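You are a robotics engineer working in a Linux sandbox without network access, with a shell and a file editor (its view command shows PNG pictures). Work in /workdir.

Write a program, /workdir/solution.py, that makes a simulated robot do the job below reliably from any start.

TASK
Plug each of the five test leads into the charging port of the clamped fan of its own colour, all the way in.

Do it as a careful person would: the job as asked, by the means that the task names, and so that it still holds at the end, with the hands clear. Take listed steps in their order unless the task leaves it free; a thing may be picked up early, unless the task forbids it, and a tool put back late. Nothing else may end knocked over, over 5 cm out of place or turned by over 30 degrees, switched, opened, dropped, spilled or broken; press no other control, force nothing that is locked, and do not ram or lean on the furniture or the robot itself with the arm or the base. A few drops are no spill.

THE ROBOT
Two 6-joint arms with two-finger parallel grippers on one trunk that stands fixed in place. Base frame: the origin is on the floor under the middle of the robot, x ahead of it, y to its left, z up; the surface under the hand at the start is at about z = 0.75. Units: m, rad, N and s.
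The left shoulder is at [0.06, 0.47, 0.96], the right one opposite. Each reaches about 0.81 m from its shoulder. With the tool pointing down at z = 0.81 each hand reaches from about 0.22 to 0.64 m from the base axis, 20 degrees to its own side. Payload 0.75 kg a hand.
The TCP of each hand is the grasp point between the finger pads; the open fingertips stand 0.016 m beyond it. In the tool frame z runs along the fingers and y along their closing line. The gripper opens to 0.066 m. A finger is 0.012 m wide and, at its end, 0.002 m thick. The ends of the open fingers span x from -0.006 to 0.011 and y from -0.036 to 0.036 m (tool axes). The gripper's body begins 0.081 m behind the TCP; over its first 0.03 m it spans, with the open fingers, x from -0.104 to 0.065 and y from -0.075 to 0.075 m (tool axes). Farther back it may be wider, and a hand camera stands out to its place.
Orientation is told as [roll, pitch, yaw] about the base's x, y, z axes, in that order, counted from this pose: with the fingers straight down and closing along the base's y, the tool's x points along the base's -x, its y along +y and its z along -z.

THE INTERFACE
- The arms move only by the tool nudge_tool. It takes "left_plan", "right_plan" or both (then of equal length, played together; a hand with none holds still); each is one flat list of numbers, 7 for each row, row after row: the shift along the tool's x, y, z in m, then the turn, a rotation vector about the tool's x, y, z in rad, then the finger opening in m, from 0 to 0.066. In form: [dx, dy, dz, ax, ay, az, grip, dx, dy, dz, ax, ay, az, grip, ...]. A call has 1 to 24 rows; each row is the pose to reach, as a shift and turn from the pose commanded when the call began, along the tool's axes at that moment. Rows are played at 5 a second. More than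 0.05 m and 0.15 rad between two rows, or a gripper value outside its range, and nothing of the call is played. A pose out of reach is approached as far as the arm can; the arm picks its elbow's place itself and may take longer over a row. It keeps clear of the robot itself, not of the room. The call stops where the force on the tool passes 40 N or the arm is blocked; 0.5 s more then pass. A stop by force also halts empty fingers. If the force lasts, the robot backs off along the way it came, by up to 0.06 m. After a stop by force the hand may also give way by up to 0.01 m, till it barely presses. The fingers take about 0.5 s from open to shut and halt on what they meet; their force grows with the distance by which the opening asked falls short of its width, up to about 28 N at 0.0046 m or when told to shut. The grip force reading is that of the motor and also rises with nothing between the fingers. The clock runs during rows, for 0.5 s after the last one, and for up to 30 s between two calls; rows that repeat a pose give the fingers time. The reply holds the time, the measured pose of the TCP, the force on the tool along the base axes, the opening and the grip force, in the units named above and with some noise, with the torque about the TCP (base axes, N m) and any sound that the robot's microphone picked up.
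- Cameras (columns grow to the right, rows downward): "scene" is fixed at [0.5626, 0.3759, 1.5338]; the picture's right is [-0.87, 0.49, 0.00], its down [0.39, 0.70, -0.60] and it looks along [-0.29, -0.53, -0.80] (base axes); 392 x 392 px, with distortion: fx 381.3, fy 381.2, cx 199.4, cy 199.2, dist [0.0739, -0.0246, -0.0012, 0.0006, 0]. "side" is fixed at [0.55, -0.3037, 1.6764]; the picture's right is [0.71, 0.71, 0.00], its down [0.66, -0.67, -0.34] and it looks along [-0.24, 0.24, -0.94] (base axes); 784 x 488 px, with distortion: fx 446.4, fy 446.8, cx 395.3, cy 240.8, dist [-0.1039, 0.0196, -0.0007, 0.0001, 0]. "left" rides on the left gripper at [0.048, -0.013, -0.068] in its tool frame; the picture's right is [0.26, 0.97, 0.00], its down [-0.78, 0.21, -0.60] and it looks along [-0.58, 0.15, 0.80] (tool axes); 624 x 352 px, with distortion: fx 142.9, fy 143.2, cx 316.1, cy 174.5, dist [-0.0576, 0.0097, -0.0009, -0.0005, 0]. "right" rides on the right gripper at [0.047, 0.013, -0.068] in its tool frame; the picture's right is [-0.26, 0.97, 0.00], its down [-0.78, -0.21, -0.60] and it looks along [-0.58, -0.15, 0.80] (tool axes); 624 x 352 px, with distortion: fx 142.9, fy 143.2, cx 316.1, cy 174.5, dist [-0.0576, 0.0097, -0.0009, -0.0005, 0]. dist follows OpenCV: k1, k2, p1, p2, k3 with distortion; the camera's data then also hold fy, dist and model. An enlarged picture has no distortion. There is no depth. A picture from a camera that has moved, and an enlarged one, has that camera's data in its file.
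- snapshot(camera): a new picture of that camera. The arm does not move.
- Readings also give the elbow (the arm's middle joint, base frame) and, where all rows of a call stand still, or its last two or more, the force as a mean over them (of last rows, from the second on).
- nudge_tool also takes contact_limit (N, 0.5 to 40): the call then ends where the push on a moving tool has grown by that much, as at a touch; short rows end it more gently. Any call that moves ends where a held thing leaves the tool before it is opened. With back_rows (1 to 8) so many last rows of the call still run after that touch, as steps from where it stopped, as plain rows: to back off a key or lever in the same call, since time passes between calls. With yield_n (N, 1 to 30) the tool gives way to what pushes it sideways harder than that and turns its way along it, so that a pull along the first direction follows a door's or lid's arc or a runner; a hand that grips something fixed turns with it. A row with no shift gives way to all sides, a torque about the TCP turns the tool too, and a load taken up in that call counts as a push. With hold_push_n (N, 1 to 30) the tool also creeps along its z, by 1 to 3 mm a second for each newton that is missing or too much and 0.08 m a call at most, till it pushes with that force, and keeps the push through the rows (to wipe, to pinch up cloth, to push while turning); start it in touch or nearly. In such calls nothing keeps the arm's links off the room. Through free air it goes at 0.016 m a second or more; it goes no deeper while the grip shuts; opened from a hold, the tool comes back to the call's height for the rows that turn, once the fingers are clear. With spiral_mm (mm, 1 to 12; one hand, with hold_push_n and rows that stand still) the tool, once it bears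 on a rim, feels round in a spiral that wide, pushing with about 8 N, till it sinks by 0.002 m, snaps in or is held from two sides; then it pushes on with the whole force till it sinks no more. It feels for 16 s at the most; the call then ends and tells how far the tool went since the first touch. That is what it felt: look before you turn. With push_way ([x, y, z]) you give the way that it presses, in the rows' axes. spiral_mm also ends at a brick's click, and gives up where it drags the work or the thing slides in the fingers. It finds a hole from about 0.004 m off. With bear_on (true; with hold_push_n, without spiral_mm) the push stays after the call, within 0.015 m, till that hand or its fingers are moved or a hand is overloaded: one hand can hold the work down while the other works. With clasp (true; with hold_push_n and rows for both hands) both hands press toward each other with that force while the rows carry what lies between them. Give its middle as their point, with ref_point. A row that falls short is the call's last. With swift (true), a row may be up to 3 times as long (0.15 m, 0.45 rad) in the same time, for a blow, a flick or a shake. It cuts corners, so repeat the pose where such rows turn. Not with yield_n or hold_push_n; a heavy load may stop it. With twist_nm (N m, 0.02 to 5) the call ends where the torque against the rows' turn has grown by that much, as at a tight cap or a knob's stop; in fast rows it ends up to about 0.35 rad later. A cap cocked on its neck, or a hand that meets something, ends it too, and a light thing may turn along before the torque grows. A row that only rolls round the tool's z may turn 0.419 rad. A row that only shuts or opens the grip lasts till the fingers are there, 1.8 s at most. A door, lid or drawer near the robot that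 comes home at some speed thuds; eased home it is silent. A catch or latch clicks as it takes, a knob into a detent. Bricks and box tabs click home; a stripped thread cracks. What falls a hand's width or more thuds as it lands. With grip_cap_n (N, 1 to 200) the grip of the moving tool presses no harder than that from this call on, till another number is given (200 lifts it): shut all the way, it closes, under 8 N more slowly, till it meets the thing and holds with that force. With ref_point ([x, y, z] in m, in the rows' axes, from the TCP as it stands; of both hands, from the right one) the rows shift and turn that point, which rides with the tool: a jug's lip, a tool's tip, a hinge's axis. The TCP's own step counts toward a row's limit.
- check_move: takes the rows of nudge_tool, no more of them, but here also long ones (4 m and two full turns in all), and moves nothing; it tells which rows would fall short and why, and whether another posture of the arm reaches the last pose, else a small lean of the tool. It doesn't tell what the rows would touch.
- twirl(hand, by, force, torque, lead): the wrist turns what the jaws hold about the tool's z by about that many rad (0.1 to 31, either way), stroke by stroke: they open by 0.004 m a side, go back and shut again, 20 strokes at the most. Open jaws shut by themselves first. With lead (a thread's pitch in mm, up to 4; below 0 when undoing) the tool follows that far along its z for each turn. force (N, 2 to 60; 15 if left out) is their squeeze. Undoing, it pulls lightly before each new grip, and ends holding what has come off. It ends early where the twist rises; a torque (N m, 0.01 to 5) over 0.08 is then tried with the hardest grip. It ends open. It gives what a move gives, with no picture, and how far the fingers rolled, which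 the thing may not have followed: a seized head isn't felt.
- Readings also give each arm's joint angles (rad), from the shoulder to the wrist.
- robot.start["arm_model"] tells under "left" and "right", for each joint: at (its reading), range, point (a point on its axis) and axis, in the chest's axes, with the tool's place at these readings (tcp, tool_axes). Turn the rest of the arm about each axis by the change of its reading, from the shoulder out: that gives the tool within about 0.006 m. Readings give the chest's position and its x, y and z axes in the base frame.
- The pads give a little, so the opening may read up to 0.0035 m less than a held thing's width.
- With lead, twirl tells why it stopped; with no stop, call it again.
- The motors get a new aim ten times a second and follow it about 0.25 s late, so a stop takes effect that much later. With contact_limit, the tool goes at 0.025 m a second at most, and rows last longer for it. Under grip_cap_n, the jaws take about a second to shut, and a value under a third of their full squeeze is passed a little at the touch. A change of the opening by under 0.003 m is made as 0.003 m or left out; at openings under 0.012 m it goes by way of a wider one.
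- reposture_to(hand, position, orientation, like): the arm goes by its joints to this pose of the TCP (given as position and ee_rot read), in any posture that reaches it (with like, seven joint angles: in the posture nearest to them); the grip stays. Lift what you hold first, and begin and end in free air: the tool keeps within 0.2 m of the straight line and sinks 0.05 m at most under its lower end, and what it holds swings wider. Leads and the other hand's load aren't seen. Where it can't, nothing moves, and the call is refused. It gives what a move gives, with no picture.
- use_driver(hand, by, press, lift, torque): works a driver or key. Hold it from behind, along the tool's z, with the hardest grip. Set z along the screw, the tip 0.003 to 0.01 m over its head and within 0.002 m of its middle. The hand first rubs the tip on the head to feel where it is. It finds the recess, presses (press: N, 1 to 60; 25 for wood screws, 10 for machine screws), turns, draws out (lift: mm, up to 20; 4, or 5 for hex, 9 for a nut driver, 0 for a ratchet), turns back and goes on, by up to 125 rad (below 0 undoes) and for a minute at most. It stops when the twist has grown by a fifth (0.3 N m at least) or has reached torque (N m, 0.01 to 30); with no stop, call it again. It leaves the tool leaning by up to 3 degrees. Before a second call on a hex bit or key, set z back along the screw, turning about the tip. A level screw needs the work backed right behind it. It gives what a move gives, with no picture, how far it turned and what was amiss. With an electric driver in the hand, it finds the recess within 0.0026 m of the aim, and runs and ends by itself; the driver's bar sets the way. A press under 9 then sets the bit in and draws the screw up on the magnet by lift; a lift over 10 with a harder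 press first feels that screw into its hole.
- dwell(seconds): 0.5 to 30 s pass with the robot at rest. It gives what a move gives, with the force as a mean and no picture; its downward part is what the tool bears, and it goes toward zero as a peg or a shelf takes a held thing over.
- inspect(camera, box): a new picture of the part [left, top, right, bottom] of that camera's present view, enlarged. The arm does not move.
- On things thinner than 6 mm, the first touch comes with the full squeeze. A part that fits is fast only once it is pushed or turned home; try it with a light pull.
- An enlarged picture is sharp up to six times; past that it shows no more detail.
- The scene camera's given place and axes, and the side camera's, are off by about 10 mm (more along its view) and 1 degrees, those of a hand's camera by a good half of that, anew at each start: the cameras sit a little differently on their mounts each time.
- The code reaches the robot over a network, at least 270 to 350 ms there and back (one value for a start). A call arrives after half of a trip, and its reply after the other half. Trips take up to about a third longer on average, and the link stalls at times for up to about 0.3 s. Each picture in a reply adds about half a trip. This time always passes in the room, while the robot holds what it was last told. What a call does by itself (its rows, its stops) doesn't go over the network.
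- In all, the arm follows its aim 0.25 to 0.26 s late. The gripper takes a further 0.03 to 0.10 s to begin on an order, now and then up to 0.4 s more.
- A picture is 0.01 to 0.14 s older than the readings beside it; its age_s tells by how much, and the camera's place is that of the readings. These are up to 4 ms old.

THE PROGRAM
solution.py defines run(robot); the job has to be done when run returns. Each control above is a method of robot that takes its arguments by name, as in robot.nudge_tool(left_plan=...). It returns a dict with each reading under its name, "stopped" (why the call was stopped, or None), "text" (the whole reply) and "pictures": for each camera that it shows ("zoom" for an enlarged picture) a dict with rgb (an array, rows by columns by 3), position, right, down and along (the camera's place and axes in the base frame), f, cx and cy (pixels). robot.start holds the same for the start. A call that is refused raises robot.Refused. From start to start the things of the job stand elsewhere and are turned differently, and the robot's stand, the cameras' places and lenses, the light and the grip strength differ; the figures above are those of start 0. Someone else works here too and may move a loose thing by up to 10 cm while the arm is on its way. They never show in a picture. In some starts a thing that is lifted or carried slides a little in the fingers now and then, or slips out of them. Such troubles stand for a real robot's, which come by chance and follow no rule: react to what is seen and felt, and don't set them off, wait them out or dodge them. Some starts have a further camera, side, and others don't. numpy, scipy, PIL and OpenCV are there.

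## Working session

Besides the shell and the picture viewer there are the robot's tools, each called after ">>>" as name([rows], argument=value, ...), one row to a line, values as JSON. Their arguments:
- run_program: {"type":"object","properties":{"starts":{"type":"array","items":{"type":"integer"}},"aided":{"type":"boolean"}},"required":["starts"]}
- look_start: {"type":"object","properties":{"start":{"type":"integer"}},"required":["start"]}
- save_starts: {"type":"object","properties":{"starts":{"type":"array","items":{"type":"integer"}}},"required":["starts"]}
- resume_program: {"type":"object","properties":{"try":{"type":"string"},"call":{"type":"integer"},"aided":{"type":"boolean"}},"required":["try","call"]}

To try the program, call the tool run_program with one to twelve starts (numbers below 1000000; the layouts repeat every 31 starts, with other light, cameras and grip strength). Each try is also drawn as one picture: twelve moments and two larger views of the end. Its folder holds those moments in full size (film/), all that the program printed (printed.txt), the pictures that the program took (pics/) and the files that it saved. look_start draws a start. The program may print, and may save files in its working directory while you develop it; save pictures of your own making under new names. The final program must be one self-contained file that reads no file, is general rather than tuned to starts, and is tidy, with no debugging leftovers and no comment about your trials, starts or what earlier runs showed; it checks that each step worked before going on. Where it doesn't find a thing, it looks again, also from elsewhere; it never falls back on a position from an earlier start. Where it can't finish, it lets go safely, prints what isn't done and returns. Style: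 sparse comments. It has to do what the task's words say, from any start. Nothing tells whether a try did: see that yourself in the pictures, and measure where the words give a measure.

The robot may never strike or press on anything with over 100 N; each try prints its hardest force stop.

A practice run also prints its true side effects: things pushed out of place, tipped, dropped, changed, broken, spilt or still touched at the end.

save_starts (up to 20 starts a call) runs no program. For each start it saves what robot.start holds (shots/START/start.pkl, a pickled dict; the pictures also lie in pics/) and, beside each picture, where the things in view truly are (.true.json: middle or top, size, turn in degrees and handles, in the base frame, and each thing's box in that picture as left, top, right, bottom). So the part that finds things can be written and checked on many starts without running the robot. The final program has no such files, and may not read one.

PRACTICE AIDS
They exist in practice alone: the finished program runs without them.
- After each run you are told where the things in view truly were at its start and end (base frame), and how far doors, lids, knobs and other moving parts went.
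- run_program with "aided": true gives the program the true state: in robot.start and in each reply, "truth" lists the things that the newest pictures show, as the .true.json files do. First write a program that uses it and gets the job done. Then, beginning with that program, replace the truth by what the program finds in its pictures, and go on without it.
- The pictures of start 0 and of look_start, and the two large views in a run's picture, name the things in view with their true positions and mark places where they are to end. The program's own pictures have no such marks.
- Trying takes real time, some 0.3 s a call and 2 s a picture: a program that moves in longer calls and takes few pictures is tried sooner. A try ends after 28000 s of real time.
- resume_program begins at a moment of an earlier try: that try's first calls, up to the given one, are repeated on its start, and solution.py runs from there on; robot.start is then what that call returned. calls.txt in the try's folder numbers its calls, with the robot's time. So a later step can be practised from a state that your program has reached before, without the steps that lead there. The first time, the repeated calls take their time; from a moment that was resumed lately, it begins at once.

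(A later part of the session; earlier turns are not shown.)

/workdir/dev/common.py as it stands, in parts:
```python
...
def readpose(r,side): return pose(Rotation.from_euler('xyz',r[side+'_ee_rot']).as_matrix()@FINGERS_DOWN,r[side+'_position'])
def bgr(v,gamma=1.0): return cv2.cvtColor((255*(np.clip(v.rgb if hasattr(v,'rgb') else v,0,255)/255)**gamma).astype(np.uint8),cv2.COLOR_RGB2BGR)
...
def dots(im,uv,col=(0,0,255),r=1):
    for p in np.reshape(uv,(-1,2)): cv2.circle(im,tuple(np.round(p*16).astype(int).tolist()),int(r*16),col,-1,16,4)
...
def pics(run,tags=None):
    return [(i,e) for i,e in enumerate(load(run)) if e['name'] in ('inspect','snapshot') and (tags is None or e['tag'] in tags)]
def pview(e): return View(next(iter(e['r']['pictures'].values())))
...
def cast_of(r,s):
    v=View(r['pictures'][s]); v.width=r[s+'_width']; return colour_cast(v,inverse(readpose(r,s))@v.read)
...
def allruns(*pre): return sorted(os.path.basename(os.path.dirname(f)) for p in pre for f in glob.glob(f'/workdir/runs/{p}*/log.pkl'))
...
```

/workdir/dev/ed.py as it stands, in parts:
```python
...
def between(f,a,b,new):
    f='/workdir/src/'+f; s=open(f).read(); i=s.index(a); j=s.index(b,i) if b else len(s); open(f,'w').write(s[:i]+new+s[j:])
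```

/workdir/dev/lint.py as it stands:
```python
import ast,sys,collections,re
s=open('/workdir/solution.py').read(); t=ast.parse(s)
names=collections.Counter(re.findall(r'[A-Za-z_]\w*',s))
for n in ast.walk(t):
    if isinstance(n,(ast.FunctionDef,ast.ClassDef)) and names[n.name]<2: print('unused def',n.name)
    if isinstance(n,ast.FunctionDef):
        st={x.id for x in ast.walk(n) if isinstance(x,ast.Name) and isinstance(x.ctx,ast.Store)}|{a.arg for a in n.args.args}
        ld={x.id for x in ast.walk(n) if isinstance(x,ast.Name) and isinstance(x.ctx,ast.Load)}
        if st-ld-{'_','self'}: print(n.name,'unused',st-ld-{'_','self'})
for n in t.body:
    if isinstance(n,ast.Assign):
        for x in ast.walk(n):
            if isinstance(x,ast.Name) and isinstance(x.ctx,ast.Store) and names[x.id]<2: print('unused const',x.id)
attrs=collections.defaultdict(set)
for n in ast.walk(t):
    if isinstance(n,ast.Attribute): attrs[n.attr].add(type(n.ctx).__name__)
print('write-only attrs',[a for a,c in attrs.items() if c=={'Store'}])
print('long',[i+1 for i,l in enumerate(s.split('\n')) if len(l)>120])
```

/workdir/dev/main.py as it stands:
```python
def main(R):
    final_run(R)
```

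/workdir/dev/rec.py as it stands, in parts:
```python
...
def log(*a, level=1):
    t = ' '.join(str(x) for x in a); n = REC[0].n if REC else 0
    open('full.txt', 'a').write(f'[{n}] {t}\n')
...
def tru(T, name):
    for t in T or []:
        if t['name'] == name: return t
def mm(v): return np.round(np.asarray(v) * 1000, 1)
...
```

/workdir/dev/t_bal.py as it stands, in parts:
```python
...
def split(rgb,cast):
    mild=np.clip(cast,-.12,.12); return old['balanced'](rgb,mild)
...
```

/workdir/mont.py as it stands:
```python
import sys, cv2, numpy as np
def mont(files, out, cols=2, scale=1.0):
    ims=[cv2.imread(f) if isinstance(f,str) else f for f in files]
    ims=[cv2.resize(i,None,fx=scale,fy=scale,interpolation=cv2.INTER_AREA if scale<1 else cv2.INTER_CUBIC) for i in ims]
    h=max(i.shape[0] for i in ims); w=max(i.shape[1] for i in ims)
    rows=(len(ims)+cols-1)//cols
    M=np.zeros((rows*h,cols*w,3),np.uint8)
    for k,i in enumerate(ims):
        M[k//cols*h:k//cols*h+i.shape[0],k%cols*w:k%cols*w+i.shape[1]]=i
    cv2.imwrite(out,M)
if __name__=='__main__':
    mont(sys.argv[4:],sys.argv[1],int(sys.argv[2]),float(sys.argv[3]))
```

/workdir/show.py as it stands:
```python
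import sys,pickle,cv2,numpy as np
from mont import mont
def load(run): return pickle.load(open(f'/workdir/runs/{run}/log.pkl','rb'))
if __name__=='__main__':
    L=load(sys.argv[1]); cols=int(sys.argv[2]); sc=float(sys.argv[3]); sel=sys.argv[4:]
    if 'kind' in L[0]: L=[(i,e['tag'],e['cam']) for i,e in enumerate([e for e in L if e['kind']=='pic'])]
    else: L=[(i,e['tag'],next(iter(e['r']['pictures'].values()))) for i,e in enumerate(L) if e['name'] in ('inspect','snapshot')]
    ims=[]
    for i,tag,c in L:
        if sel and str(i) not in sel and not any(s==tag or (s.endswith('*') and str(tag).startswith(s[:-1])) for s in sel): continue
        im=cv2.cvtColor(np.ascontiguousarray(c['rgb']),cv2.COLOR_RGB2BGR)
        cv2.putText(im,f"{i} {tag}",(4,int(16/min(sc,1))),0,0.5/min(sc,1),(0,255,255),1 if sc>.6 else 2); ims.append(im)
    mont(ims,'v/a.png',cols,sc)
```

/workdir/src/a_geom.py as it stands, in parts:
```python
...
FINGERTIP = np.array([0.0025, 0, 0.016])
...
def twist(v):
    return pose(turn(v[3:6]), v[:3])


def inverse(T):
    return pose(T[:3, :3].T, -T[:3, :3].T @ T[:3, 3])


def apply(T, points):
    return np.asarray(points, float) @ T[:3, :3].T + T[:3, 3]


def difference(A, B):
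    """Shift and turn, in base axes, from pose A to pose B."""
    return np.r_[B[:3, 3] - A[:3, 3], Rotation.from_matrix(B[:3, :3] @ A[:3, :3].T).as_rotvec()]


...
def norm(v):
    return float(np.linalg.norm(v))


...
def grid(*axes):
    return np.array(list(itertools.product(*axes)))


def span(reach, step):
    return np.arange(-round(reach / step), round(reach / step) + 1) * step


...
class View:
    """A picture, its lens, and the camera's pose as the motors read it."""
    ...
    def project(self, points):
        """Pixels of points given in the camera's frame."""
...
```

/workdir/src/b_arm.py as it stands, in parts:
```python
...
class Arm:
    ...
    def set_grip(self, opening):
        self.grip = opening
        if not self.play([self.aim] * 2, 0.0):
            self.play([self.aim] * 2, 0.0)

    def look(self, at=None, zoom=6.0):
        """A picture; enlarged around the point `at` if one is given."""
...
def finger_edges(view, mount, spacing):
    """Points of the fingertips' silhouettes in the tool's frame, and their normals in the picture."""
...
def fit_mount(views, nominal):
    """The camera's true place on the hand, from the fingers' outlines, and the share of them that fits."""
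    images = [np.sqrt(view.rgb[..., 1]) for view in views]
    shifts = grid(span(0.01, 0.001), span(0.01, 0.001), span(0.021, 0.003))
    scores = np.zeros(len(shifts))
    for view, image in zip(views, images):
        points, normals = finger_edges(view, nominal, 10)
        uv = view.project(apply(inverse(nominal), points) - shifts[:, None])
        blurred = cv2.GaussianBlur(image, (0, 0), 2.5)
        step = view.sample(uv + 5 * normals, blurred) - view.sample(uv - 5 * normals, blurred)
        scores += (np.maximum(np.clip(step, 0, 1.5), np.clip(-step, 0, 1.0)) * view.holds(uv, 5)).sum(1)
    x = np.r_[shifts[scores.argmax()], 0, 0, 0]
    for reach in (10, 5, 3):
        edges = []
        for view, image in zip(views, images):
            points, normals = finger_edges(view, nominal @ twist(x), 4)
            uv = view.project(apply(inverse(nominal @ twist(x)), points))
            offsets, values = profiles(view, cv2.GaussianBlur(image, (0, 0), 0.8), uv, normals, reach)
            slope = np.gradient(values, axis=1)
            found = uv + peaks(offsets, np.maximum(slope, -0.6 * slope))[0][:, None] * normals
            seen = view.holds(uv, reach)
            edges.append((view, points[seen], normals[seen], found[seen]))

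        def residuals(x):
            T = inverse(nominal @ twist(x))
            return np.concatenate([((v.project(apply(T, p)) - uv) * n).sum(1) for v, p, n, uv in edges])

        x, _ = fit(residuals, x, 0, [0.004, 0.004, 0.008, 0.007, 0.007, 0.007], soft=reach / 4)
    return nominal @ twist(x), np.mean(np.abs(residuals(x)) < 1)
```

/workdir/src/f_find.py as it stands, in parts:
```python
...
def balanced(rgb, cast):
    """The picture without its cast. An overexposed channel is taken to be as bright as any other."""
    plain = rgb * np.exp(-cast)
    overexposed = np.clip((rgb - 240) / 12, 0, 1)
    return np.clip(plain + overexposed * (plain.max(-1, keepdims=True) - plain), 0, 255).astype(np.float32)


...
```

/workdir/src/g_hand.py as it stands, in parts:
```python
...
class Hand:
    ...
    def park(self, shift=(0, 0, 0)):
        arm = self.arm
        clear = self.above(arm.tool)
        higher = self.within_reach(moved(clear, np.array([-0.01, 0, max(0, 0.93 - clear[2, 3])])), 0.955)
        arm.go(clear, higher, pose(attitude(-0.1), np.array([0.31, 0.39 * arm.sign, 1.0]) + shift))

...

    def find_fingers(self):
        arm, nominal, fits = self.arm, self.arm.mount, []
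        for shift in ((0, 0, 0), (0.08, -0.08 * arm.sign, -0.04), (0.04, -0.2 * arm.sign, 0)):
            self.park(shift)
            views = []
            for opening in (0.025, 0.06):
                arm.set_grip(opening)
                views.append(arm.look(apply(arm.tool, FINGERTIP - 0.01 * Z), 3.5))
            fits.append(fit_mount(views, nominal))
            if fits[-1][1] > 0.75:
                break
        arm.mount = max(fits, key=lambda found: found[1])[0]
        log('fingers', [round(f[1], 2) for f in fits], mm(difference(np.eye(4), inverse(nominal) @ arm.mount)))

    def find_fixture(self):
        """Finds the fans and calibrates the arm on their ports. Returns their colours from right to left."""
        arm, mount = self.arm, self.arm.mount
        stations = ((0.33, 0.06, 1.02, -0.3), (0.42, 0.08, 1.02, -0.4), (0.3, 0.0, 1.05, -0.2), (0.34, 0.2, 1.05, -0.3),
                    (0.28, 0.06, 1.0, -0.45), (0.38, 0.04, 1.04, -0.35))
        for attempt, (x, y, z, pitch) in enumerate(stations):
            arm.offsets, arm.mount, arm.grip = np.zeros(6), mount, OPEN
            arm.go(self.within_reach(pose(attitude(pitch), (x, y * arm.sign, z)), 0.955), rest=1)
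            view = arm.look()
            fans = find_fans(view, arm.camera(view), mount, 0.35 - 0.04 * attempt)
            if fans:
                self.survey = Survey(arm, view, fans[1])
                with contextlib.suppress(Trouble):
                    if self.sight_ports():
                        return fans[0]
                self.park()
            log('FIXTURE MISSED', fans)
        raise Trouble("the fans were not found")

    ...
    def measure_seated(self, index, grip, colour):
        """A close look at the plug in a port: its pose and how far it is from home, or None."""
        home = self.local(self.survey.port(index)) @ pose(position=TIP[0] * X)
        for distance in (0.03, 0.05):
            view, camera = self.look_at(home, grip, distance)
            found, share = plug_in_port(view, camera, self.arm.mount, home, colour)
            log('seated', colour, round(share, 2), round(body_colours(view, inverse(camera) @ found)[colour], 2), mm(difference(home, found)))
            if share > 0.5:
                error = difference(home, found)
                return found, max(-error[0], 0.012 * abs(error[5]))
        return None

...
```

View /workdir/v/m.png

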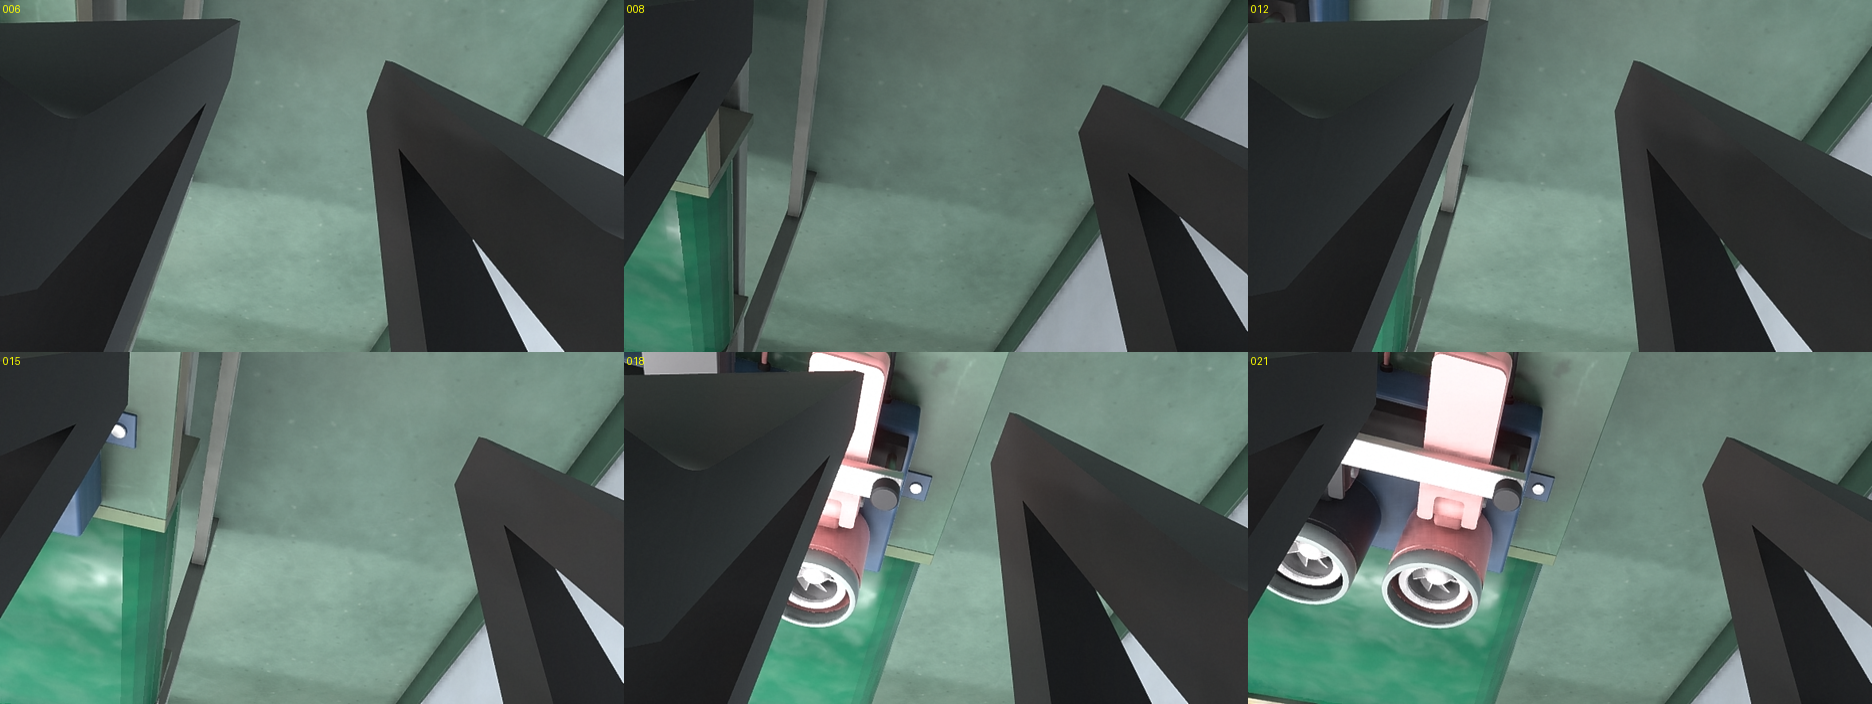

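```bash
cd /workdir && cat > dev/t_m405.py <<'EOF'
exec(open('/workdir/dev/common.py').read())
run=sys.argv[1]; side=sys.argv[2]
L=load(run); d=L[0]['r']
nom=inverse(readpose(d,side))@View(d['pictures'][side]).read
print('nominal',nom[:3,3], nom[:3,2])
cast=cast_of(d,side)
V=[]
for i,e in pics(run,['find_fingers']):
    if e['kw']['camera']!=side: continue
    v=pview(e); v.rgb=balanced(v.rgb,cast); v.width=L[i-1]['r'][side+'_width']; V.append(v)
    print(i,e['kw'],v.width)
T,q=fit_mount(V[:2],nom); print(q,mm(difference(np.eye(4),inverse(nom)@T)))
T2,q=fit_mount(V[:2],T); print(q,mm(difference(np.eye(4),inverse(nom)@T2)))
ims=[]
v0=View(d['pictures'][side]); v0.width=d[side+'_width']
for v in V[:2]+[v0]:
    im=bgr(v)
    for M,col in((nom,(255,0,0)),(T,(0,0,255)),(T2,(0,255,255))):
        p,n=finger_edges(v,M,4); dots(im,v.project(apply(inverse(M),p)),col)
    ims.append(im)
W=max(i.shape[1] for i in ims)
cv2.imwrite('v/m.png',np.vstack([cv2.copyMakeBorder(i,0,0,0,W-i.shape[1],0) for i in ims]))
EOF
python3 dev/t_m405.py 054_start405 left
```

```text
nominal [ 0.0511 -0.013  -0.0648] [-0.5789  0.1498  0.8015]
5 {'camera': 'left', 'box': [228, 121, 406, 222]} 0.0254
7 {'camera': 'left', 'box': [228, 121, 406, 222]} 0.0605
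10 {'camera': 'left', 'box': [228, 121, 406, 222]} 0.0254
12 {'camera': 'left', 'box': [228, 121, 406, 222]} 0.0605
15 {'camera': 'left', 'box': [228, 121, 406, 222]} 0.0254
17 {'camera': 'left', 'box': [228, 121, 406, 222]} 0.0605
0.48951048951048953 [ 1.  10.6 16.3 -3.1 14.5 11.7]
0.9732824427480916 [-0.5 12.9 10.9  5.1 14.   1.3]
```

View /workdir/v/m.png

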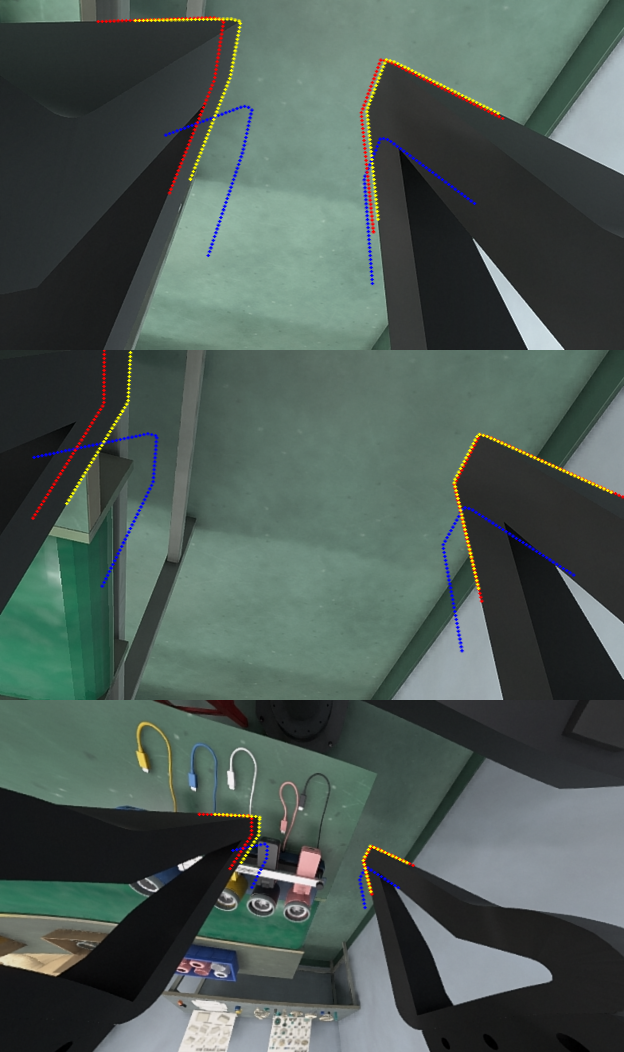

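```bash
cd /workdir && grep -n "seated" runs/054_start405/full.txt; cat > dev/t_405b.py <<'EOF'
exec(open('/workdir/dev/common.py').read())
run=sys.argv[1]; col=sys.argv[2]
last=None
for i,e in enumerate(load(run)):
    t=tru(e['r'].get('truth'),col+' plug')
    if t:
        k=(tuple(np.round(t['centre'],4)),round(t['yaw'],1))
        if k!=last: print(i,e['tag'],k,{a:b for a,b in t.items() if a in('tilt','size')})
        last=k
EOF
python3 dev/t_405b.py 054_start405 black | tail -32; awk -F'[][]' '$2>=232 && $2<=266' runs/054_start432/full.txt
```

```text
57:[133] seated blue 0.91 0.98 [ 0.8 -0.3 -0.7  5.4 47.2 -2.2]
89:[173] seated white 0.93 0.97 [ 0.7 -0.5 -0.3  6.2 28.7 -0. ]
328:[423] seated black 0.84 0.16 [  0.9   0.3   0.1 -27.7   5.2   1.1]
425:[542] seated yellow 0.96 1.0 [ 0.2 -0.2 -0.   2.4 12.8  0.3]
639:[771] seated pink 0.84 1.0 [ 0.5  0.6 -1.2 -2.2 63.9 19.6]
640:[773] seated pink 0.86 1.0 [ 0.5  0.6 -1.2 -3.6 61.2 19.3]
641:[776] seated black 0.79 0.12 [   0.5   -0.2   -0.6  -12.6  -13.  -107.3]
642:[779] seated yellow 0.93 1.0 [ 0.7 -0.3 -1.4  2.2 59.6  2.5]
643:[783] seated white 0.9 0.97 [ 0.3 -0.7 -0.4  1.7 29.1  1.3]
644:[786] seated blue 0.87 0.96 [ 0.8 -0.4 -0.3 11.4 28.4  0. ]
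388 steer ((np.float64(0.38), np.float64(0.082), np.float64(0.817)), -91.0) {'size': [0.012, 0.008, 0.038], 'tilt': 97}
389 steer ((np.float64(0.383), np.float64(0.082), np.float64(0.817)), -91.0) {'size': [0.012, 0.008, 0.038], 'tilt': 97}
390 steer ((np.float64(0.384), np.float64(0.082), np.float64(0.818)), -91.0) {'size': [0.012, 0.008, 0.038], 'tilt': 97}
392 steer ((np.float64(0.384), np.float64(0.081), np.float64(0.817)), -91.0) {'size': [0.012, 0.008, 0.038], 'tilt': 97}
397 steer ((np.float64(0.38), np.float64(0.08), np.float64(0.815)), -91.0) {'size': [0.012, 0.008, 0.038], 'tilt': 97}
398 steer ((np.float64(0.377), np.float64(0.08), np.float64(0.816)), -91.0) {'size': [0.012, 0.008, 0.038], 'tilt': 97}
399 steer ((np.float64(0.373), np.float64(0.081), np.float64(0.817)), -91.0) {'size': [0.012, 0.008, 0.038], 'tilt': 97}
400 steer ((np.float64(0.369), np.float64(0.08), np.float64(0.817)), -91.0) {'size': [0.012, 0.008, 0.038], 'tilt': 97}
401 measure_held ((np.float64(0.369), np.float64(0.08), np.float64(0.818)), -91.0) {'size': [0.012, 0.008, 0.038], 'tilt': 97}
402 steer ((np.float64(0.368), np.float64(0.078), np.float64(0.818)), -90.0) {'size': [0.012, 0.008, 0.038], 'tilt': 88}
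403 steer ((np.float64(0.373), np.float64(0.079), np.float64(0.818)), -90.0) {'size': [0.012, 0.008, 0.038], 'tilt': 88}
404 steer ((np.float64(0.376), np.float64(0.079), np.float64(0.818)), -90.0) {'size': [0.012, 0.008, 0.038], 'tilt': 88}
405 steer ((np.float64(0.379), np.float64(0.079), np.float64(0.818)), -89.0) {'size': [0.012, 0.008, 0.038], 'tilt': 88}
406 steer ((np.float64(0.38), np.float64(0.078), np.float64(0.818)), -90.0) {'size': [0.012, 0.008, 0.038], 'tilt': 88}
407 steer ((np.float64(0.383), np.float64(0.078), np.float64(0.818)), -90.0) {'size': [0.012, 0.008, 0.038], 'tilt': 88}
408 steer ((np.float64(0.384), np.float64(0.079), np.float64(0.817)), -90.0) {'size': [0.012, 0.008, 0.038], 'tilt': 88}
410 steer ((np.float64(0.385), np.float64(0.079), np.float64(0.817)), -90.0) {'size': [0.012, 0.008, 0.038], 'tilt': 88}
413 steer ((np.float64(0.387), np.float64(0.08), np.float64(0.817)), -90.0) {'size': [0.012, 0.008, 0.038], 'tilt': 88}
416 steer ((np.float64(0.388), np.float64(0.08), np.float64(0.817)), -90.0) {'size': [0.012, 0.008, 0.038], 'tilt': 88}
417 steer ((np.float64(0.391), np.float64(0.08), np.float64(0.817)), -90.0) {'size': [0.012, 0.008, 0.038], 'tilt': 88}
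418 relax ((np.float64(0.391), np.float64(0.08), np.float64(0.817)), -89.0) {'size': [0.012, 0.008, 0.038], 'tilt': 88}
420 set_grip ((np.float64(0.391), np.float64(0.08), np.float64(0.817)), -90.0) {'size': [0.012, 0.008, 0.038], 'tilt': 89}
556 steer ((np.float64(0.391), np.float64(0.08), np.float64(0.816)), -90.0) {'size': [0.012, 0.008, 0.038], 'tilt': 90}
570 steer ((np.float64(0.391), np.float64(0.08), np.float64(0.817)), -90.0) {'size': [0.012, 0.008, 0.038], 'tilt': 90}
617 steer ((np.float64(0.391), np.float64(0.08), np.float64(0.816)), -90.0) {'size': [0.012, 0.008, 0.038], 'tilt': 90}
631 carry ((np.float64(0.391), np.float64(0.08), np.float64(0.816)), -91.0) {'size': [0.012, 0.008, 0.038], 'tilt': 90}
632 carry ((np.float64(0.391), np.float64(0.081), np.float64(0.816)), -92.0) {'size': [0.012, 0.008, 0.038], 'tilt': 92}
634 steer ((np.float64(0.391), np.float64(0.081), np.float64(0.816)), -91.0) {'size': [0.012, 0.008, 0.038], 'tilt': 93}
635 steer ((np.float64(0.391), np.float64(0.08), np.float64(0.816)), -91.0) {'size': [0.012, 0.008, 0.038], 'tilt': 93}
643 let_go ((np.float64(0.39), np.float64(0.082), np.float64(0.815)), -98.0) {'size': [0.012, 0.008, 0.038], 'tilt': 95}
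644 travel ((np.float64(0.39), np.float64(0.082), np.float64(0.815)), -96.0) {'size': [0.012, 0.008, 0.038], 'tilt': 94}
667 steer ((np.float64(0.39), np.float64(0.082), np.float64(0.816)), -96.0) {'size': [0.012, 0.008, 0.038], 'tilt': 94}
[236] seated black 0.85 0.2 [ 1.1 -0.4 -0.6  9.9 29.7  6.4]
[236] plan pink yellow
[236] TAKE pink right pitch 0.65 to [  6.5 160.    0. ]
[239] sight False [-0.5 -0.6]
[242] lying 0.95 [-56.7  18.7  -0.2] [ 0.   -0.    0.06]
[244]   0.0 [-8.3 -1.2  9.8] [ 4. -0. -2. -1. -2.  1.]
[245]   0.0 [-7.7 -0.7  7.8] [ 4. -1. -2. -4. -2.  2.]
[246]   0.0 [-4.5 -0.1  5.2] [ 3. -2. -1. -4. -3.  4.]
[247]   0.0 [-2.8  0.1  2.5] [ 2. -3. -1. -4. -5.  5.]
[248]   0.0 [-0.6  0.6  0.6] [ 2. -4.  1. -4. -6.  7.]
[249] pick [-0.4  0.5  0.6] 0.0113
[251] held 0.99 [  0.    0.3   0.6  12.7 -29.5  16.5] 0.0113
[253] held 0.93 [ -0.3  -0.1   0.4  -0.7 -26.9  -9.2] 0.0112
[253] TROUBLE pink the plug sits badly in the fingers
[256]   0.0 [ 1.9  1.9 10.1] [  2. -12.   3.   1.  -5.   3.]
[257]   0.0 [1.  2.1 5.9] [  2. -14.  10.   2.  -7.   6.]
[258]   0.0 [0.6 1.7 4.4] [  2. -15.  14.   1.  -8.   8.]
[259]   0.0 [0.2 0.3 2.8] [  2. -16.  16.   0. -10.   8.]
[265]   seen pink 0.83 [-58.5 156. ] 0.2
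[265] plan yellow pink
[265] TAKE yellow right pitch 0.45 to [6.5 0.  0. ]
```

```bash
cd /workdir && python3 - <<'EOF'
import re,glob,numpy as np
np.set_printoptions(precision=1,suppress=True,linewidth=170)
R=[]
for f in sorted(glob.glob('runs/0[345]*/full.txt')):
    for l in open(f):
        m=re.match(r'\[(\d+)\] seated (\w+) ([\d.]+) ([\d.]+) \[(.*)\]',l)
        if m:
            v=[float(x) for x in re.findall(r'-?\d+\.\d*',m[5])]
            if len(v)==6 and float(m[3])>0.5: R.append((f.split('/')[1],m[1],m[2],float(m[3]),v))
V=np.array([r[4] for r in R]); print(len(V))
for k in range(6): print(k,np.percentile(V[:,k],[0,0.5,2,50,98,99.5,100]))
for r in R:
    if abs(r[4][5])>35 or r[4][0]<-0.6: print(r)
EOF
cat dev/ed.py; cat build.sh
```

```text
1187
0 [-4.3 -0.7 -0.3  0.5  1.2  1.5  2. ]
1 [-1.  -0.8 -0.7 -0.1  0.6  0.8  2.3]
2 [-1.9 -1.  -0.8 -0.2  0.3  0.4  0.6]
3 [-66.2 -25.  -19.   -1.   16.3  21.4  34.1]
4 [-213.8  -19.6   -7.7   16.6   49.5   61.2   69.7]
5 [-214.   -23.    -9.9    0.7   11.2   20.2  222.4]
('034_start35', '723', 'white', 0.89, [-2.4, 0.3, 0.4, -34.9, -121.2, 198.7])
('034_start40', '830', 'blue', 0.84, [-0.7, -0.4, -0.1, -25.0, -7.5, -15.3])
('034_start41', '346', 'yellow', 0.63, [-1.2, -0.1, -0.1, 28.2, -10.9, 17.4])
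('034_start41', '549', 'yellow', 0.64, [-0.7, 0.0, 0.2, 34.1, -25.3, 15.4])
('036_start40', '520', 'white', 0.83, [-4.3, -0.2, -1.9, -66.2, -213.8, -8.9])
('037_start17', '962', 'pink', 0.9, [-1.4, -0.6, -0.2, -8.9, -3.3, -214.0])
('039_start64', '449', 'black', 0.77, [-0.8, 0.2, 0.3, -8.0, -24.6, 48.2])
('046_start106', '642', 'blue', 0.85, [-0.7, 0.6, -0.4, 0.6, 35.0, 130.7])
('046_start129', '535', 'white', 0.91, [-2.2, 0.8, 0.6, -14.4, 19.6, 222.4])
('046_start98', '548', 'white', 0.89, [-0.4, 0.6, -0.3, -4.9, -12.0, 197.6])
('054_start405', '776', 'black', 0.79, [0.5, -0.2, -0.6, -12.6, -13.0, -107.3])
def sub(f,a,b):
    f='/workdir/src/'+f; s=open(f).read(); assert s.count(a)==1,(f,a,s.count(a)); open(f,'w').write(s.replace(a,b))
def between(f,a,b,new):
    f='/workdir/src/'+f; s=open(f).read(); i=s.index(a); j=s.index(b,i) if b else len(s); open(f,'w').write(s[:i]+new+s[j:])
#!/bin/bash
# usage: build.sh [dev/exp.py]  -> solution.py   (no argument: final build, log lines stripped)
cd /workdir
if [ -z "$1" ]; then cat src/*.py | grep -vE '^\s*log\(' > solution.py; else cat src/*.py dev/rec.py "$@" > solution.py; fi
python3 -m py_compile solution.py
```

```bash
cd /workdir && python3 - <<'EOF'
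from dev.ed import *
sub('b_arm.py',"shifts = grid(span(0.01, 0.001), span(0.01, 0.001), span(0.021, 0.003))","shifts = grid(span(0.018, 0.001), span(0.018, 0.001), span(0.03, 0.003))")
between('g_hand.py',"    def find_fingers(self):","    def find_fixture(self):",'''    def find_fingers(self):
        """Finds where the camera truly sits. Looks again if the fit is poor or the picture was aimed far off."""
        arm, nominal, fits = self.arm, self.arm.mount, []
        for shift in ((0, 0, 0), (0.08, -0.08 * arm.sign, -0.04), (0.04, -0.2 * arm.sign, 0)):
            self.park(shift)
            views, aimed = [], arm.mount
            for opening in (0.025, 0.06):
                arm.set_grip(opening)
                views.append(arm.look(apply(arm.tool, FINGERTIP - 0.01 * Z), 3.5))
            fits.append(fit_mount(views, nominal))
            arm.mount, share = max(fits, key=lambda found: found[1])
            if share > 0.75 and norm((inverse(aimed) @ arm.mount)[:2, 3]) < 0.01:
                break
        log('fingers', [round(f[1], 2) for f in fits], mm(difference(np.eye(4), inverse(nominal) @ arm.mount)))

''')
sub('g_hand.py',"return found, max(-error[0], 0.012 * abs(error[5]))","return found, max(-error[0], 0.012 * abs(error[4]), 0.03 * abs(error[5]))")
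EOF
cat > dev/t_mount2.py <<'EOF'
exec(open('/workdir/dev/common.py').read())
rng=np.random.default_rng(0); bad=0; n=0
for run in allruns('047','049','050','051','054','046'):
    L=load(run); d=L[0]['r']
    if 'pictures' not in d or 'left' not in d['pictures']: continue
    for side in ('left','right'):
        nom=inverse(readpose(d,side))@View(d['pictures'][side]).read; cast=cast_of(d,side); V=[]
        for i,e in enumerate(L):
            if e['name']=='inspect' and e['tag']=='find_fingers' and e['kw']['camera']==side:
                v=pview(e); v.rgb=balanced(v.rgb,cast); v.width=L[i-1]['r'][side+'_width']; V.append(v)
        if len(V)<2: continue
        t=time.time(); T,q=fit_mount(V[:2],nom); t=time.time()-t
        out=[]
        for k in range(2):
            a=rng.uniform(0,2*np.pi); p=np.r_[0.016*np.cos(a),0.016*np.sin(a),rng.uniform(-.026,.026),rng.normal(0,.009,3)]
            T2,q2=fit_mount(V[:2],T@inverse(twist(p)))
            e=norm(apply(inverse(T2),FINGERTIP)-apply(inverse(T),FINGERTIP))*1000
            out.append('%.2f/%.2f'%(q2,e)); n+=1; bad+=q2<0.75 or e>0.5
        print(run,side,'%.2f'%q,mm(difference(np.eye(4),inverse(nom)@T)),'%.1fs'%t,*out,flush=True)
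print(bad,n)
EOF
timeout 560 python3 dev/t_mount2.py
```

```text
046_start102 left 0.95 [ -2.6  -0.  -12.6  -1.7   2.4  -1.2] 0.5s 0.94/0.01 0.95/0.04
046_start102 right 1.00 [ 0.2 -0.1  9.4  1.2 -1.   7.1] 0.3s 1.00/0.03 1.00/0.00
046_start106 left 0.96 [ 3.3 -3.   0.6  0.9 -2.9 -6.4] 0.5s 0.96/0.00 0.96/0.01
046_start106 right 1.00 [ 3.5  3.4 -4.1 -2.7 -6.9 10.4] 0.4s 1.00/0.01 1.00/0.03
046_start129 left 0.98 [ 0.4  0.   8.3 12.4 -2.5  7.2] 0.4s 0.98/0.01 0.98/0.01
046_start129 right 1.00 [ 2.2 -4.1 -1.   7.6 -1.9 -1.7] 0.3s 1.00/0.02 1.00/0.02
046_start137 left 0.96 [-4.7 -2.1 -5.8  0.4  4.9 -6.6] 0.4s 0.96/0.08 0.95/0.02
046_start137 right 1.00 [ 3.3  7.3 -2.6  6.6  0.8 -5.5] 0.4s 1.00/0.01 1.00/0.01
046_start36 left 0.98 [-3.  -3.2  1.5 16.5 -5.9 -8.3] 0.6s 0.98/0.04 0.98/0.01
046_start36 right 1.00 [ 0.9  0.8  7.3 -4.1 -5.  -7.3] 0.5s 1.00/0.00 1.00/0.01
046_start98 left 0.98 [ 5.  -4.4 -3.2  2.8 12.4 -1.2] 0.5s 0.98/0.02 0.98/0.04
046_start98 right 1.00 [ 1.8  6.9 -6.6 -4.3 -1.1  5.9] 0.5s 1.00/0.01 1.00/0.03
047_start106 left 0.90 [ 3.3 -3.   0.7  1.1 -3.2 -6.4] 0.4s 0.90/0.01 0.90/0.01
047_start106 right 1.00 [ 3.5  3.4 -4.1 -2.7 -6.9 10.4] 0.4s 1.00/0.01 1.00/0.04
047_start129 left 1.00 [ 0.4  0.   8.3 12.3 -2.6  7.2] 0.3s 1.00/0.02 1.00/0.04
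047_start129 right 1.00 [ 2.2 -4.1 -1.   7.6 -2.  -1.7] 0.4s 1.00/0.02 1.00/0.00
047_start137 left 0.95 [-4.7 -2.1 -5.8  0.3  5.  -6.6] 0.5s 0.96/0.01 0.96/0.08
047_start137 right 1.00 [ 3.3  7.3 -2.6  6.6  0.8 -5.5] 0.4s 1.00/0.02 1.00/0.04
047_start160 left 1.00 [  8.7  -0.1   3.2  -2.8 -10.1  -3.9] 0.6s 1.00/0.00 1.00/0.01
047_start160 right 0.95 [ 3.7  0.9 -5.7  0.6 -5.  -2.8] 0.4s 0.95/0.05 0.95/0.06
047_start168 left 1.00 [ 3.7  5.4 -1.5  2.7  0.3  4.3] 0.5s 1.00/0.02 1.00/0.04
047_start168 right 0.99 [ 6.1 -0.6  1.4  0.9  5.7  6.4] 0.4s 0.98/0.02 0.99/0.00
047_start36 left 0.98 [-3.  -3.2  1.5 16.4 -6.  -8.3] 0.4s 0.98/0.02 0.98/0.03
047_start36 right 1.00 [ 0.9  0.8  7.3 -4.1 -5.  -7.3] 0.4s 1.00/0.01 1.00/0.02
047_start75 left 0.98 [ 1.4 -3.2  2.2 -1.   5.5 -6. ] 0.5s 0.98/0.03 0.98/0.04
047_start75 right 1.00 [ 7.5 -0.8 -1.8 -0.3  8.8  6.7] 0.4s 1.00/0.05 1.00/0.02
047_start98 left 0.98 [ 5.  -4.4 -3.3  3.3 12.6 -1.3] 0.4s 0.98/0.04 0.98/0.01
047_start98 right 1.00 [ 1.8  6.9 -6.6 -4.3 -1.   5.9] 0.3s 1.00/0.05 1.00/0.01
049_start24 left 0.99 [-2.5 -7.6  4.6 11.6  5.2  5.2] 0.4s 0.99/0.01 0.99/0.06
049_start24 right 0.99 [ 6.  -1.5 -5.9  6.4  4.4  6.1] 0.3s 0.99/0.03 0.99/0.04
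049_start310 left 0.91 [ -4.7   0.9  -5.9  -1.5  -3.3 -10.9] 0.4s 0.91/0.03 0.91/0.07
049_start310 right 0.97 [-2.4  1.6  4.3  3.3 -6.6  4. ] 0.3s 0.97/0.02 0.97/0.02
049_start311 left 1.00 [-1.2  5.8 -3.9  6.5 -1.4 -1.8] 0.3s 1.00/0.02 1.00/0.05
049_start311 right 1.00 [1.5 0.1 6.3 4.1 0.3 7.7] 0.3s 1.00/0.01 1.00/0.00
049_start312 left 1.00 [ -0.9   3.5 -13.2   2.8   3.6  -3.6] 0.4s 1.00/0.06 1.00/0.02
049_start312 right 1.00 [ 0.4 -0.4  1.9 -0.2 -0.3 -6.2] 0.3s 1.00/0.02 1.00/0.01
049_start313 left 0.99 [-2.3 -0.9 -5.9 -2.6  9.  -8.5] 0.4s 0.99/0.03 1.00/0.04
049_start313 right 1.00 [-0.6 -2.5  1.4  1.2 -2.9  4.4] 0.3s 1.00/0.02 1.00/0.02
049_start314 left 1.00 [ -3.5  -0.5  -2.2  -5.3   2.3 -11.1] 0.5s 1.00/0.04 1.00/0.01
049_start314 right 1.00 [ 0.2  1.5 14.5  8.4  5.2 11.9] 0.4s 1.00/0.02 1.00/0.01
049_start316 left 0.96 [-5.7 -0.2 -1.6 -8.6  0.  -4. ] 0.4s 0.97/0.01 0.96/0.03
049_start316 right 1.00 [-5.1  2.4 -2.6 -4.6 -0.2 -2.8] 0.4s 1.00/0.02 1.00/0.02
049_start317 left 1.00 [  3.2   6.4  -4.3   5.6  10.7 -11.5] 0.5s 1.00/0.01 1.00/0.01
049_start317 right 1.00 [-2.3  0.2 -8.8  2.7 -0.5  8.3] 0.4s 1.00/0.03 1.00/0.04
049_start318 left 1.00 [-3.2  1.3 -2.2  2.6  6.6 -5.3] 0.4s 1.00/0.03 1.00/0.02
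049_start318 right 1.00 [ 2.2  2.6 -6.4  2.5  8.3  5.5] 0.4s 1.00/0.03 1.00/0.01
049_start319 left 1.00 [ -0.4  -0.8 -12.1  -5.3  -5.4   6. ] 0.3s 1.00/0.02 1.00/0.03
049_start319 right 1.00 [ 3.1 -0.3 -3.4  1.2  2.1 -7.6] 0.4s 1.00/0.01 1.00/0.05
049_start320 left 1.00 [ -5.9   3.4   7.7   4.9   7.  -11.4] 0.3s 1.00/0.03 1.00/0.03
049_start320 right 0.97 [  4.3  -1.7  -5.9  -0.2 -16.6   4.8] 0.4s 0.96/0.03 0.97/0.07
049_start321 left 0.95 [ -1.5  -3.1 -11.9   0.6  -5.8   0.5] 0.5s 0.95/0.04 0.95/0.05
049_start321 right 1.00 [-4.2  4.6  5.2 -2.2  2.5  5.9] 0.3s 1.00/0.02 1.00/0.01
050_start123456 left 0.99 [ 4.9 -0.7  1.8  0.4  6.7  6. ] 0.5s 0.99/0.01 0.99/0.04
050_start123456 right 1.00 [-1.7 -3.7 -1.3 -2.2  3.   1.6] 0.4s 1.00/0.01 1.00/0.01
050_start322 left 0.98 [-5.5 -2.5 -3.2  3.9  1.7 -2.6] 0.4s 0.98/0.04 0.98/0.03
050_start322 right 1.00 [ -4.6  -4.9  12.   -3.6 -10.3   2.3] 0.4s 1.00/0.02 1.00/0.01
050_start324 left 0.95 [-6.9 -2.  -8.4 10.4  2.5 12. ] 0.5s 0.97/0.03 0.97/0.03
050_start324 right 1.00 [ 1.5  1.7  7.4  2.3 -3.5  0.5] 0.4s 1.00/0.01 1.00/0.02
050_start325 left 1.00 [-0.3  3.4 -7.2 -4.1  3.6 -2.1] 0.4s 1.00/0.02 1.00/0.02
050_start325 right 0.98 [ -1.4   3.6  13.7 -12.2   1.8  -1.4] 0.4s 0.98/0.00 0.98/0.01
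050_start326 left 0.99 [  0.1  -0.8   2.3   3.1   5.1 -16.9] 0.5s 0.99/0.01 0.99/0.02
050_start326 right 1.00 [-0.   7.  -5.5  3.7 -1.7 -4.3] 0.4s 1.00/0.04 1.00/0.01
050_start327 left 0.98 [-1.5  1.8 -1.3 -1.7  5.3 -9.7] 0.4s 0.98/0.01 0.98/0.04
050_start327 right 1.00 [-3.2  3.7  6.2 -5.8 -1.3 -4.3] 0.5s 1.00/0.01 1.00/0.01
050_start328 left 1.00 [-4.2  1.7  6.8 -0.7 -3.8 -6. ] 0.4s 1.00/0.01 1.00/0.02
050_start328 right 1.00 [-0.8 -2.9  7.1  4.9  2.5 10. ] 0.4s 1.00/0.01 1.00/0.01
050_start329 left 0.99 [-0.9  2.3 -0.1  8.6  6.   5.2] 0.4s 0.99/0.02 0.99/0.03
050_start329 right 1.00 [-1.2  6.4 -0.2 -0.3 -1.  -9.1] 0.4s 1.00/0.03 1.00/0.01
050_start5021 left 1.00 [ 2.9  4.4  2.4  8.6 10.1 -1.6] 0.5s 1.00/0.02 1.00/0.01
050_start5021 right 1.00 [-0.8 -6.1 -3.2  4.  -2.8 -0.7] 0.4s 1.00/0.03 1.00/0.01
050_start70012 left 0.99 [ 0.5 -2.3  1.1  3.8 -2.1  5.3] 0.5s 0.99/0.02 0.99/0.02
050_start70012 right 0.99 [ 0.7  3.7  8.5  7.2 -7.9  6.7] 0.5s 0.99/0.02 0.99/0.01
050_start777777 left 0.95 [-5.7  0.2  1.4 -5.4 -3.3 -2.1] 0.4s 0.95/0.03 0.95/0.03
050_start777777 right 1.00 [  5.1   0.4   2.  -10.2   7.4  -2.8] 0.4s 1.00/0.03 1.00/0.01
050_start999983 left 1.00 [ 0.6  3.5  0.2  0.8  2.4 -2.9] 0.7s 1.00/0.02 1.00/0.03
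050_start999983 right 0.94 [-2.1 -0.9  6.6 -2.3  0.8 -1.3] 0.5s 0.92/0.02 0.97/0.08
051_start129 left 1.00 [ 0.5  0.   8.3 12.3 -2.7  7.2] 0.5s 1.00/0.02 1.00/0.03
051_start129 right 1.00 [ 2.2 -4.1 -1.   7.6 -2.  -1.7] 0.5s 1.00/0.02 1.00/0.00
051_start325 left 1.00 [-0.3  3.5 -7.2 -4.1  3.3 -2.2] 0.5s 1.00/0.06 1.00/0.01
051_start325 right 0.98 [ -1.4   3.6  13.7 -12.3   1.9  -1.4] 0.4s 0.98/0.01 0.98/0.01
051_start328 left 1.00 [-4.2  1.7  6.7 -0.7 -3.9 -6. ] 0.4s 1.00/0.01 1.00/0.01
051_start328 right 1.00 [-0.8 -2.9  7.2  5.   2.5 10. ] 0.4s 1.00/0.01 1.00/0.01
051_start5021 left 1.00 [ 2.9  4.4  2.4  8.5 10.1 -1.6] 0.4s 1.00/0.02 1.00/0.01
051_start5021 right 1.00 [-0.8 -6.1 -3.2  4.1 -3.  -0.7] 0.4s 1.00/0.04 1.00/0.01
051_start70012 left 0.99 [ 0.5 -2.3  1.   3.7 -2.1  5.2] 0.6s 0.99/0.00 0.99/0.02
051_start70012 right 0.99 [ 0.7  3.8  8.5  7.4 -8.   6.7] 0.4s 0.99/0.01 0.99/0.01
051_start98 left 0.97 [ 5.1 -4.4 -3.2  2.6 12.3 -1.1] 0.4s 0.97/0.02 0.97/0.02
051_start98 right 1.00 [ 1.8  6.9 -6.6 -4.3 -1.   5.9] 0.7s 1.00/0.05 1.00/0.05
054_start405 left 0.96 [-0.3 12.9 10.9  5.4 11.7  0.7] 0.4s 0.97/0.03 0.97/0.02
054_start405 right 1.00 [ -6.9   3.1  -1.4   9.7 -11.9   2.2] 0.3s 1.00/0.02 1.00/0.02
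054_start432 left 1.00 [  2.6   6.9   6.1   2.6   1.6 -13.4] 0.4s 1.00/0.01 1.00/0.02
054_start432 right 0.98 [-0.2 -0.1 -3.5  7.1  2.2 -0.3] 0.4s 0.98/0.01 0.98/0.03
0 184
```

```bash
cd /workdir && ./build.sh dev/main.py && python3 dev/lint.py
```

```text
unused def tru
unused def undump
unused def __getattr__
write-only attrs ['truth']
long [1064, 1087, 1098, 1298, 1555, 1566, 1578, 1584, 1593, 1605]
```

>>> run_program(starts=[405], aided=true)

```text
start 405: the program ran to its end; ended at 503 s after 325 calls; force stops 0; side effects: none; picture: runs/055_start405/film.png
truly, at the start (base frame, m): black test lead middle [0.348, 0.163, 0.753]; black plug middle [0.333, 0.122, 0.754], turned -92.0 degrees; pink test lead middle [0.364, 0.099, 0.753]; pink plug middle [0.391, 0.093, 0.754], turned -91.0 degrees; white test lead middle [0.347, 0.015, 0.753]; white plug middle [0.327, -0.016, 0.754], turned -90.0 degrees; blue test lead middle [0.351, -0.059, 0.753]; blue plug middle [0.346, -0.089, 0.754], turned -95.0 degrees; yellow test lead middle [0.348, -0.14, 0.753]; yellow plug middle [0.334, -0.172, 0.754], turned -96.0 degrees
truly, at the end (base frame, m): black test lead middle [0.37, 0.136, 0.788]; black plug middle [0.391, 0.08, 0.817], turned -90.0 degrees; pink test lead middle [0.379, 0.151, 0.777]; pink plug middle [0.391, 0.16, 0.817], turned -90.0 degrees; white test lead middle [0.371, -0.023, 0.79]; white plug middle [0.391, -0.08, 0.817], turned -90.0 degrees; blue test lead middle [0.371, -0.106, 0.79]; blue plug middle [0.391, -0.16, 0.817], turned -90.0 degrees; yellow test lead middle [0.39, -0.06, 0.776]; yellow plug middle [0.391, 0.0, 0.817], turned -90.0 degrees
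All five leads are plugged in.
```

```bash
cd /workdir && ./build.sh && python3 dev/lint.py; cp solution.py old/solution_056.py; cp -r src old/src_056; diff old/solution_052.py solution.py; ls runs | sed 's/.*start//' | sort -n | uniq | tr '\n' ' '; echo; ls shots | sort -n | tr '\n' ' '; python3 -c "
print([(s,s%31) for s in range(500,531)])"
```

```text
unused def run
write-only attrs []
long []
410c410
<     shifts = grid(span(0.01, 0.001), span(0.01, 0.001), span(0.021, 0.003))
---
>     shifts = grid(span(0.018, 0.001), span(0.018, 0.001), span(0.03, 0.003))
998a999
>         """Finds where the camera truly sits. Looks again if the fit is poor or the picture was aimed far off."""
1002c1003
<             views = []
---
>             views, aimed = [], arm.mount
1007c1008,1009
<             if fits[-1][1] > 0.75:
---
>             arm.mount, share = max(fits, key=lambda found: found[1])
>             if share > 0.75 and norm((inverse(aimed) @ arm.mount)[:2, 3]) < 0.01:
1009d1010
<         arm.mount = max(fits, key=lambda found: found[1])[0]
1095c1096
<                 return found, max(-error[0], 0.012 * abs(error[5]))
---
>                 return found, max(-error[0], 0.012 * abs(error[4]), 0.03 * abs(error[5]))
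0 1 2 3 4 5 6 7 8 9 10 11 12 13 14 15 16 17 18 19 20 21 22 23 24 25 26 27 28 29 30 33 35 36 37 38 39 40 41 43 44 45 47 48 62 63 64 66 67 68 69 70 71 75 93 94 95 96 97 98 99 100 101 102 103 104 106 129 137 160 168 310 311 312 313 314 316 317 318 319 320 321 322 324 325 326 327 328 329 403 404 405 406 407 408 409 410 412 415 416 417 418 420 421 423 424 426 427 428 429 431 432 433 5021 70012 123456 777777 999983 
0 1 2 3 4 5 6 7 8 9 10 11 31 32 33 34 35 36 37 38 39 40 41 42 62 63 64 65 66 67 68 69 124 125 126 127 128 129 130 131 132 133 134 135 136 137 138 139 140 141 142 143 155 156 157 158 159 160 161 162 163 164 165 166 167 168 169 170 171 172 173 174 186 187 188 189 190 191 192 193 194 195 196 197 198 199 200 201 202 203 204 205 217 218 219 220 221 222 223 224 225 226 227 228 229 230 231 232 233 234 235 236 248 249 250 251 252 253 254 255 256 257 258 259 260 261 262 263 264 265 266 267 [(500, 4), (501, 5), (502, 6), (503, 7), (504, 8), (505, 9), (506, 10), (507, 11), (508, 12), (509, 13), (510, 14), (511, 15), (512, 16), (513, 17), (514, 18), (515, 19), (516, 20), (517, 21), (518, 22), (519, 23), (520, 24), (521, 25), (522, 26), (523, 27), (524, 28), (525, 29), (526, 30), (527, 0), (528, 1), (529, 2), (530, 3)]
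```

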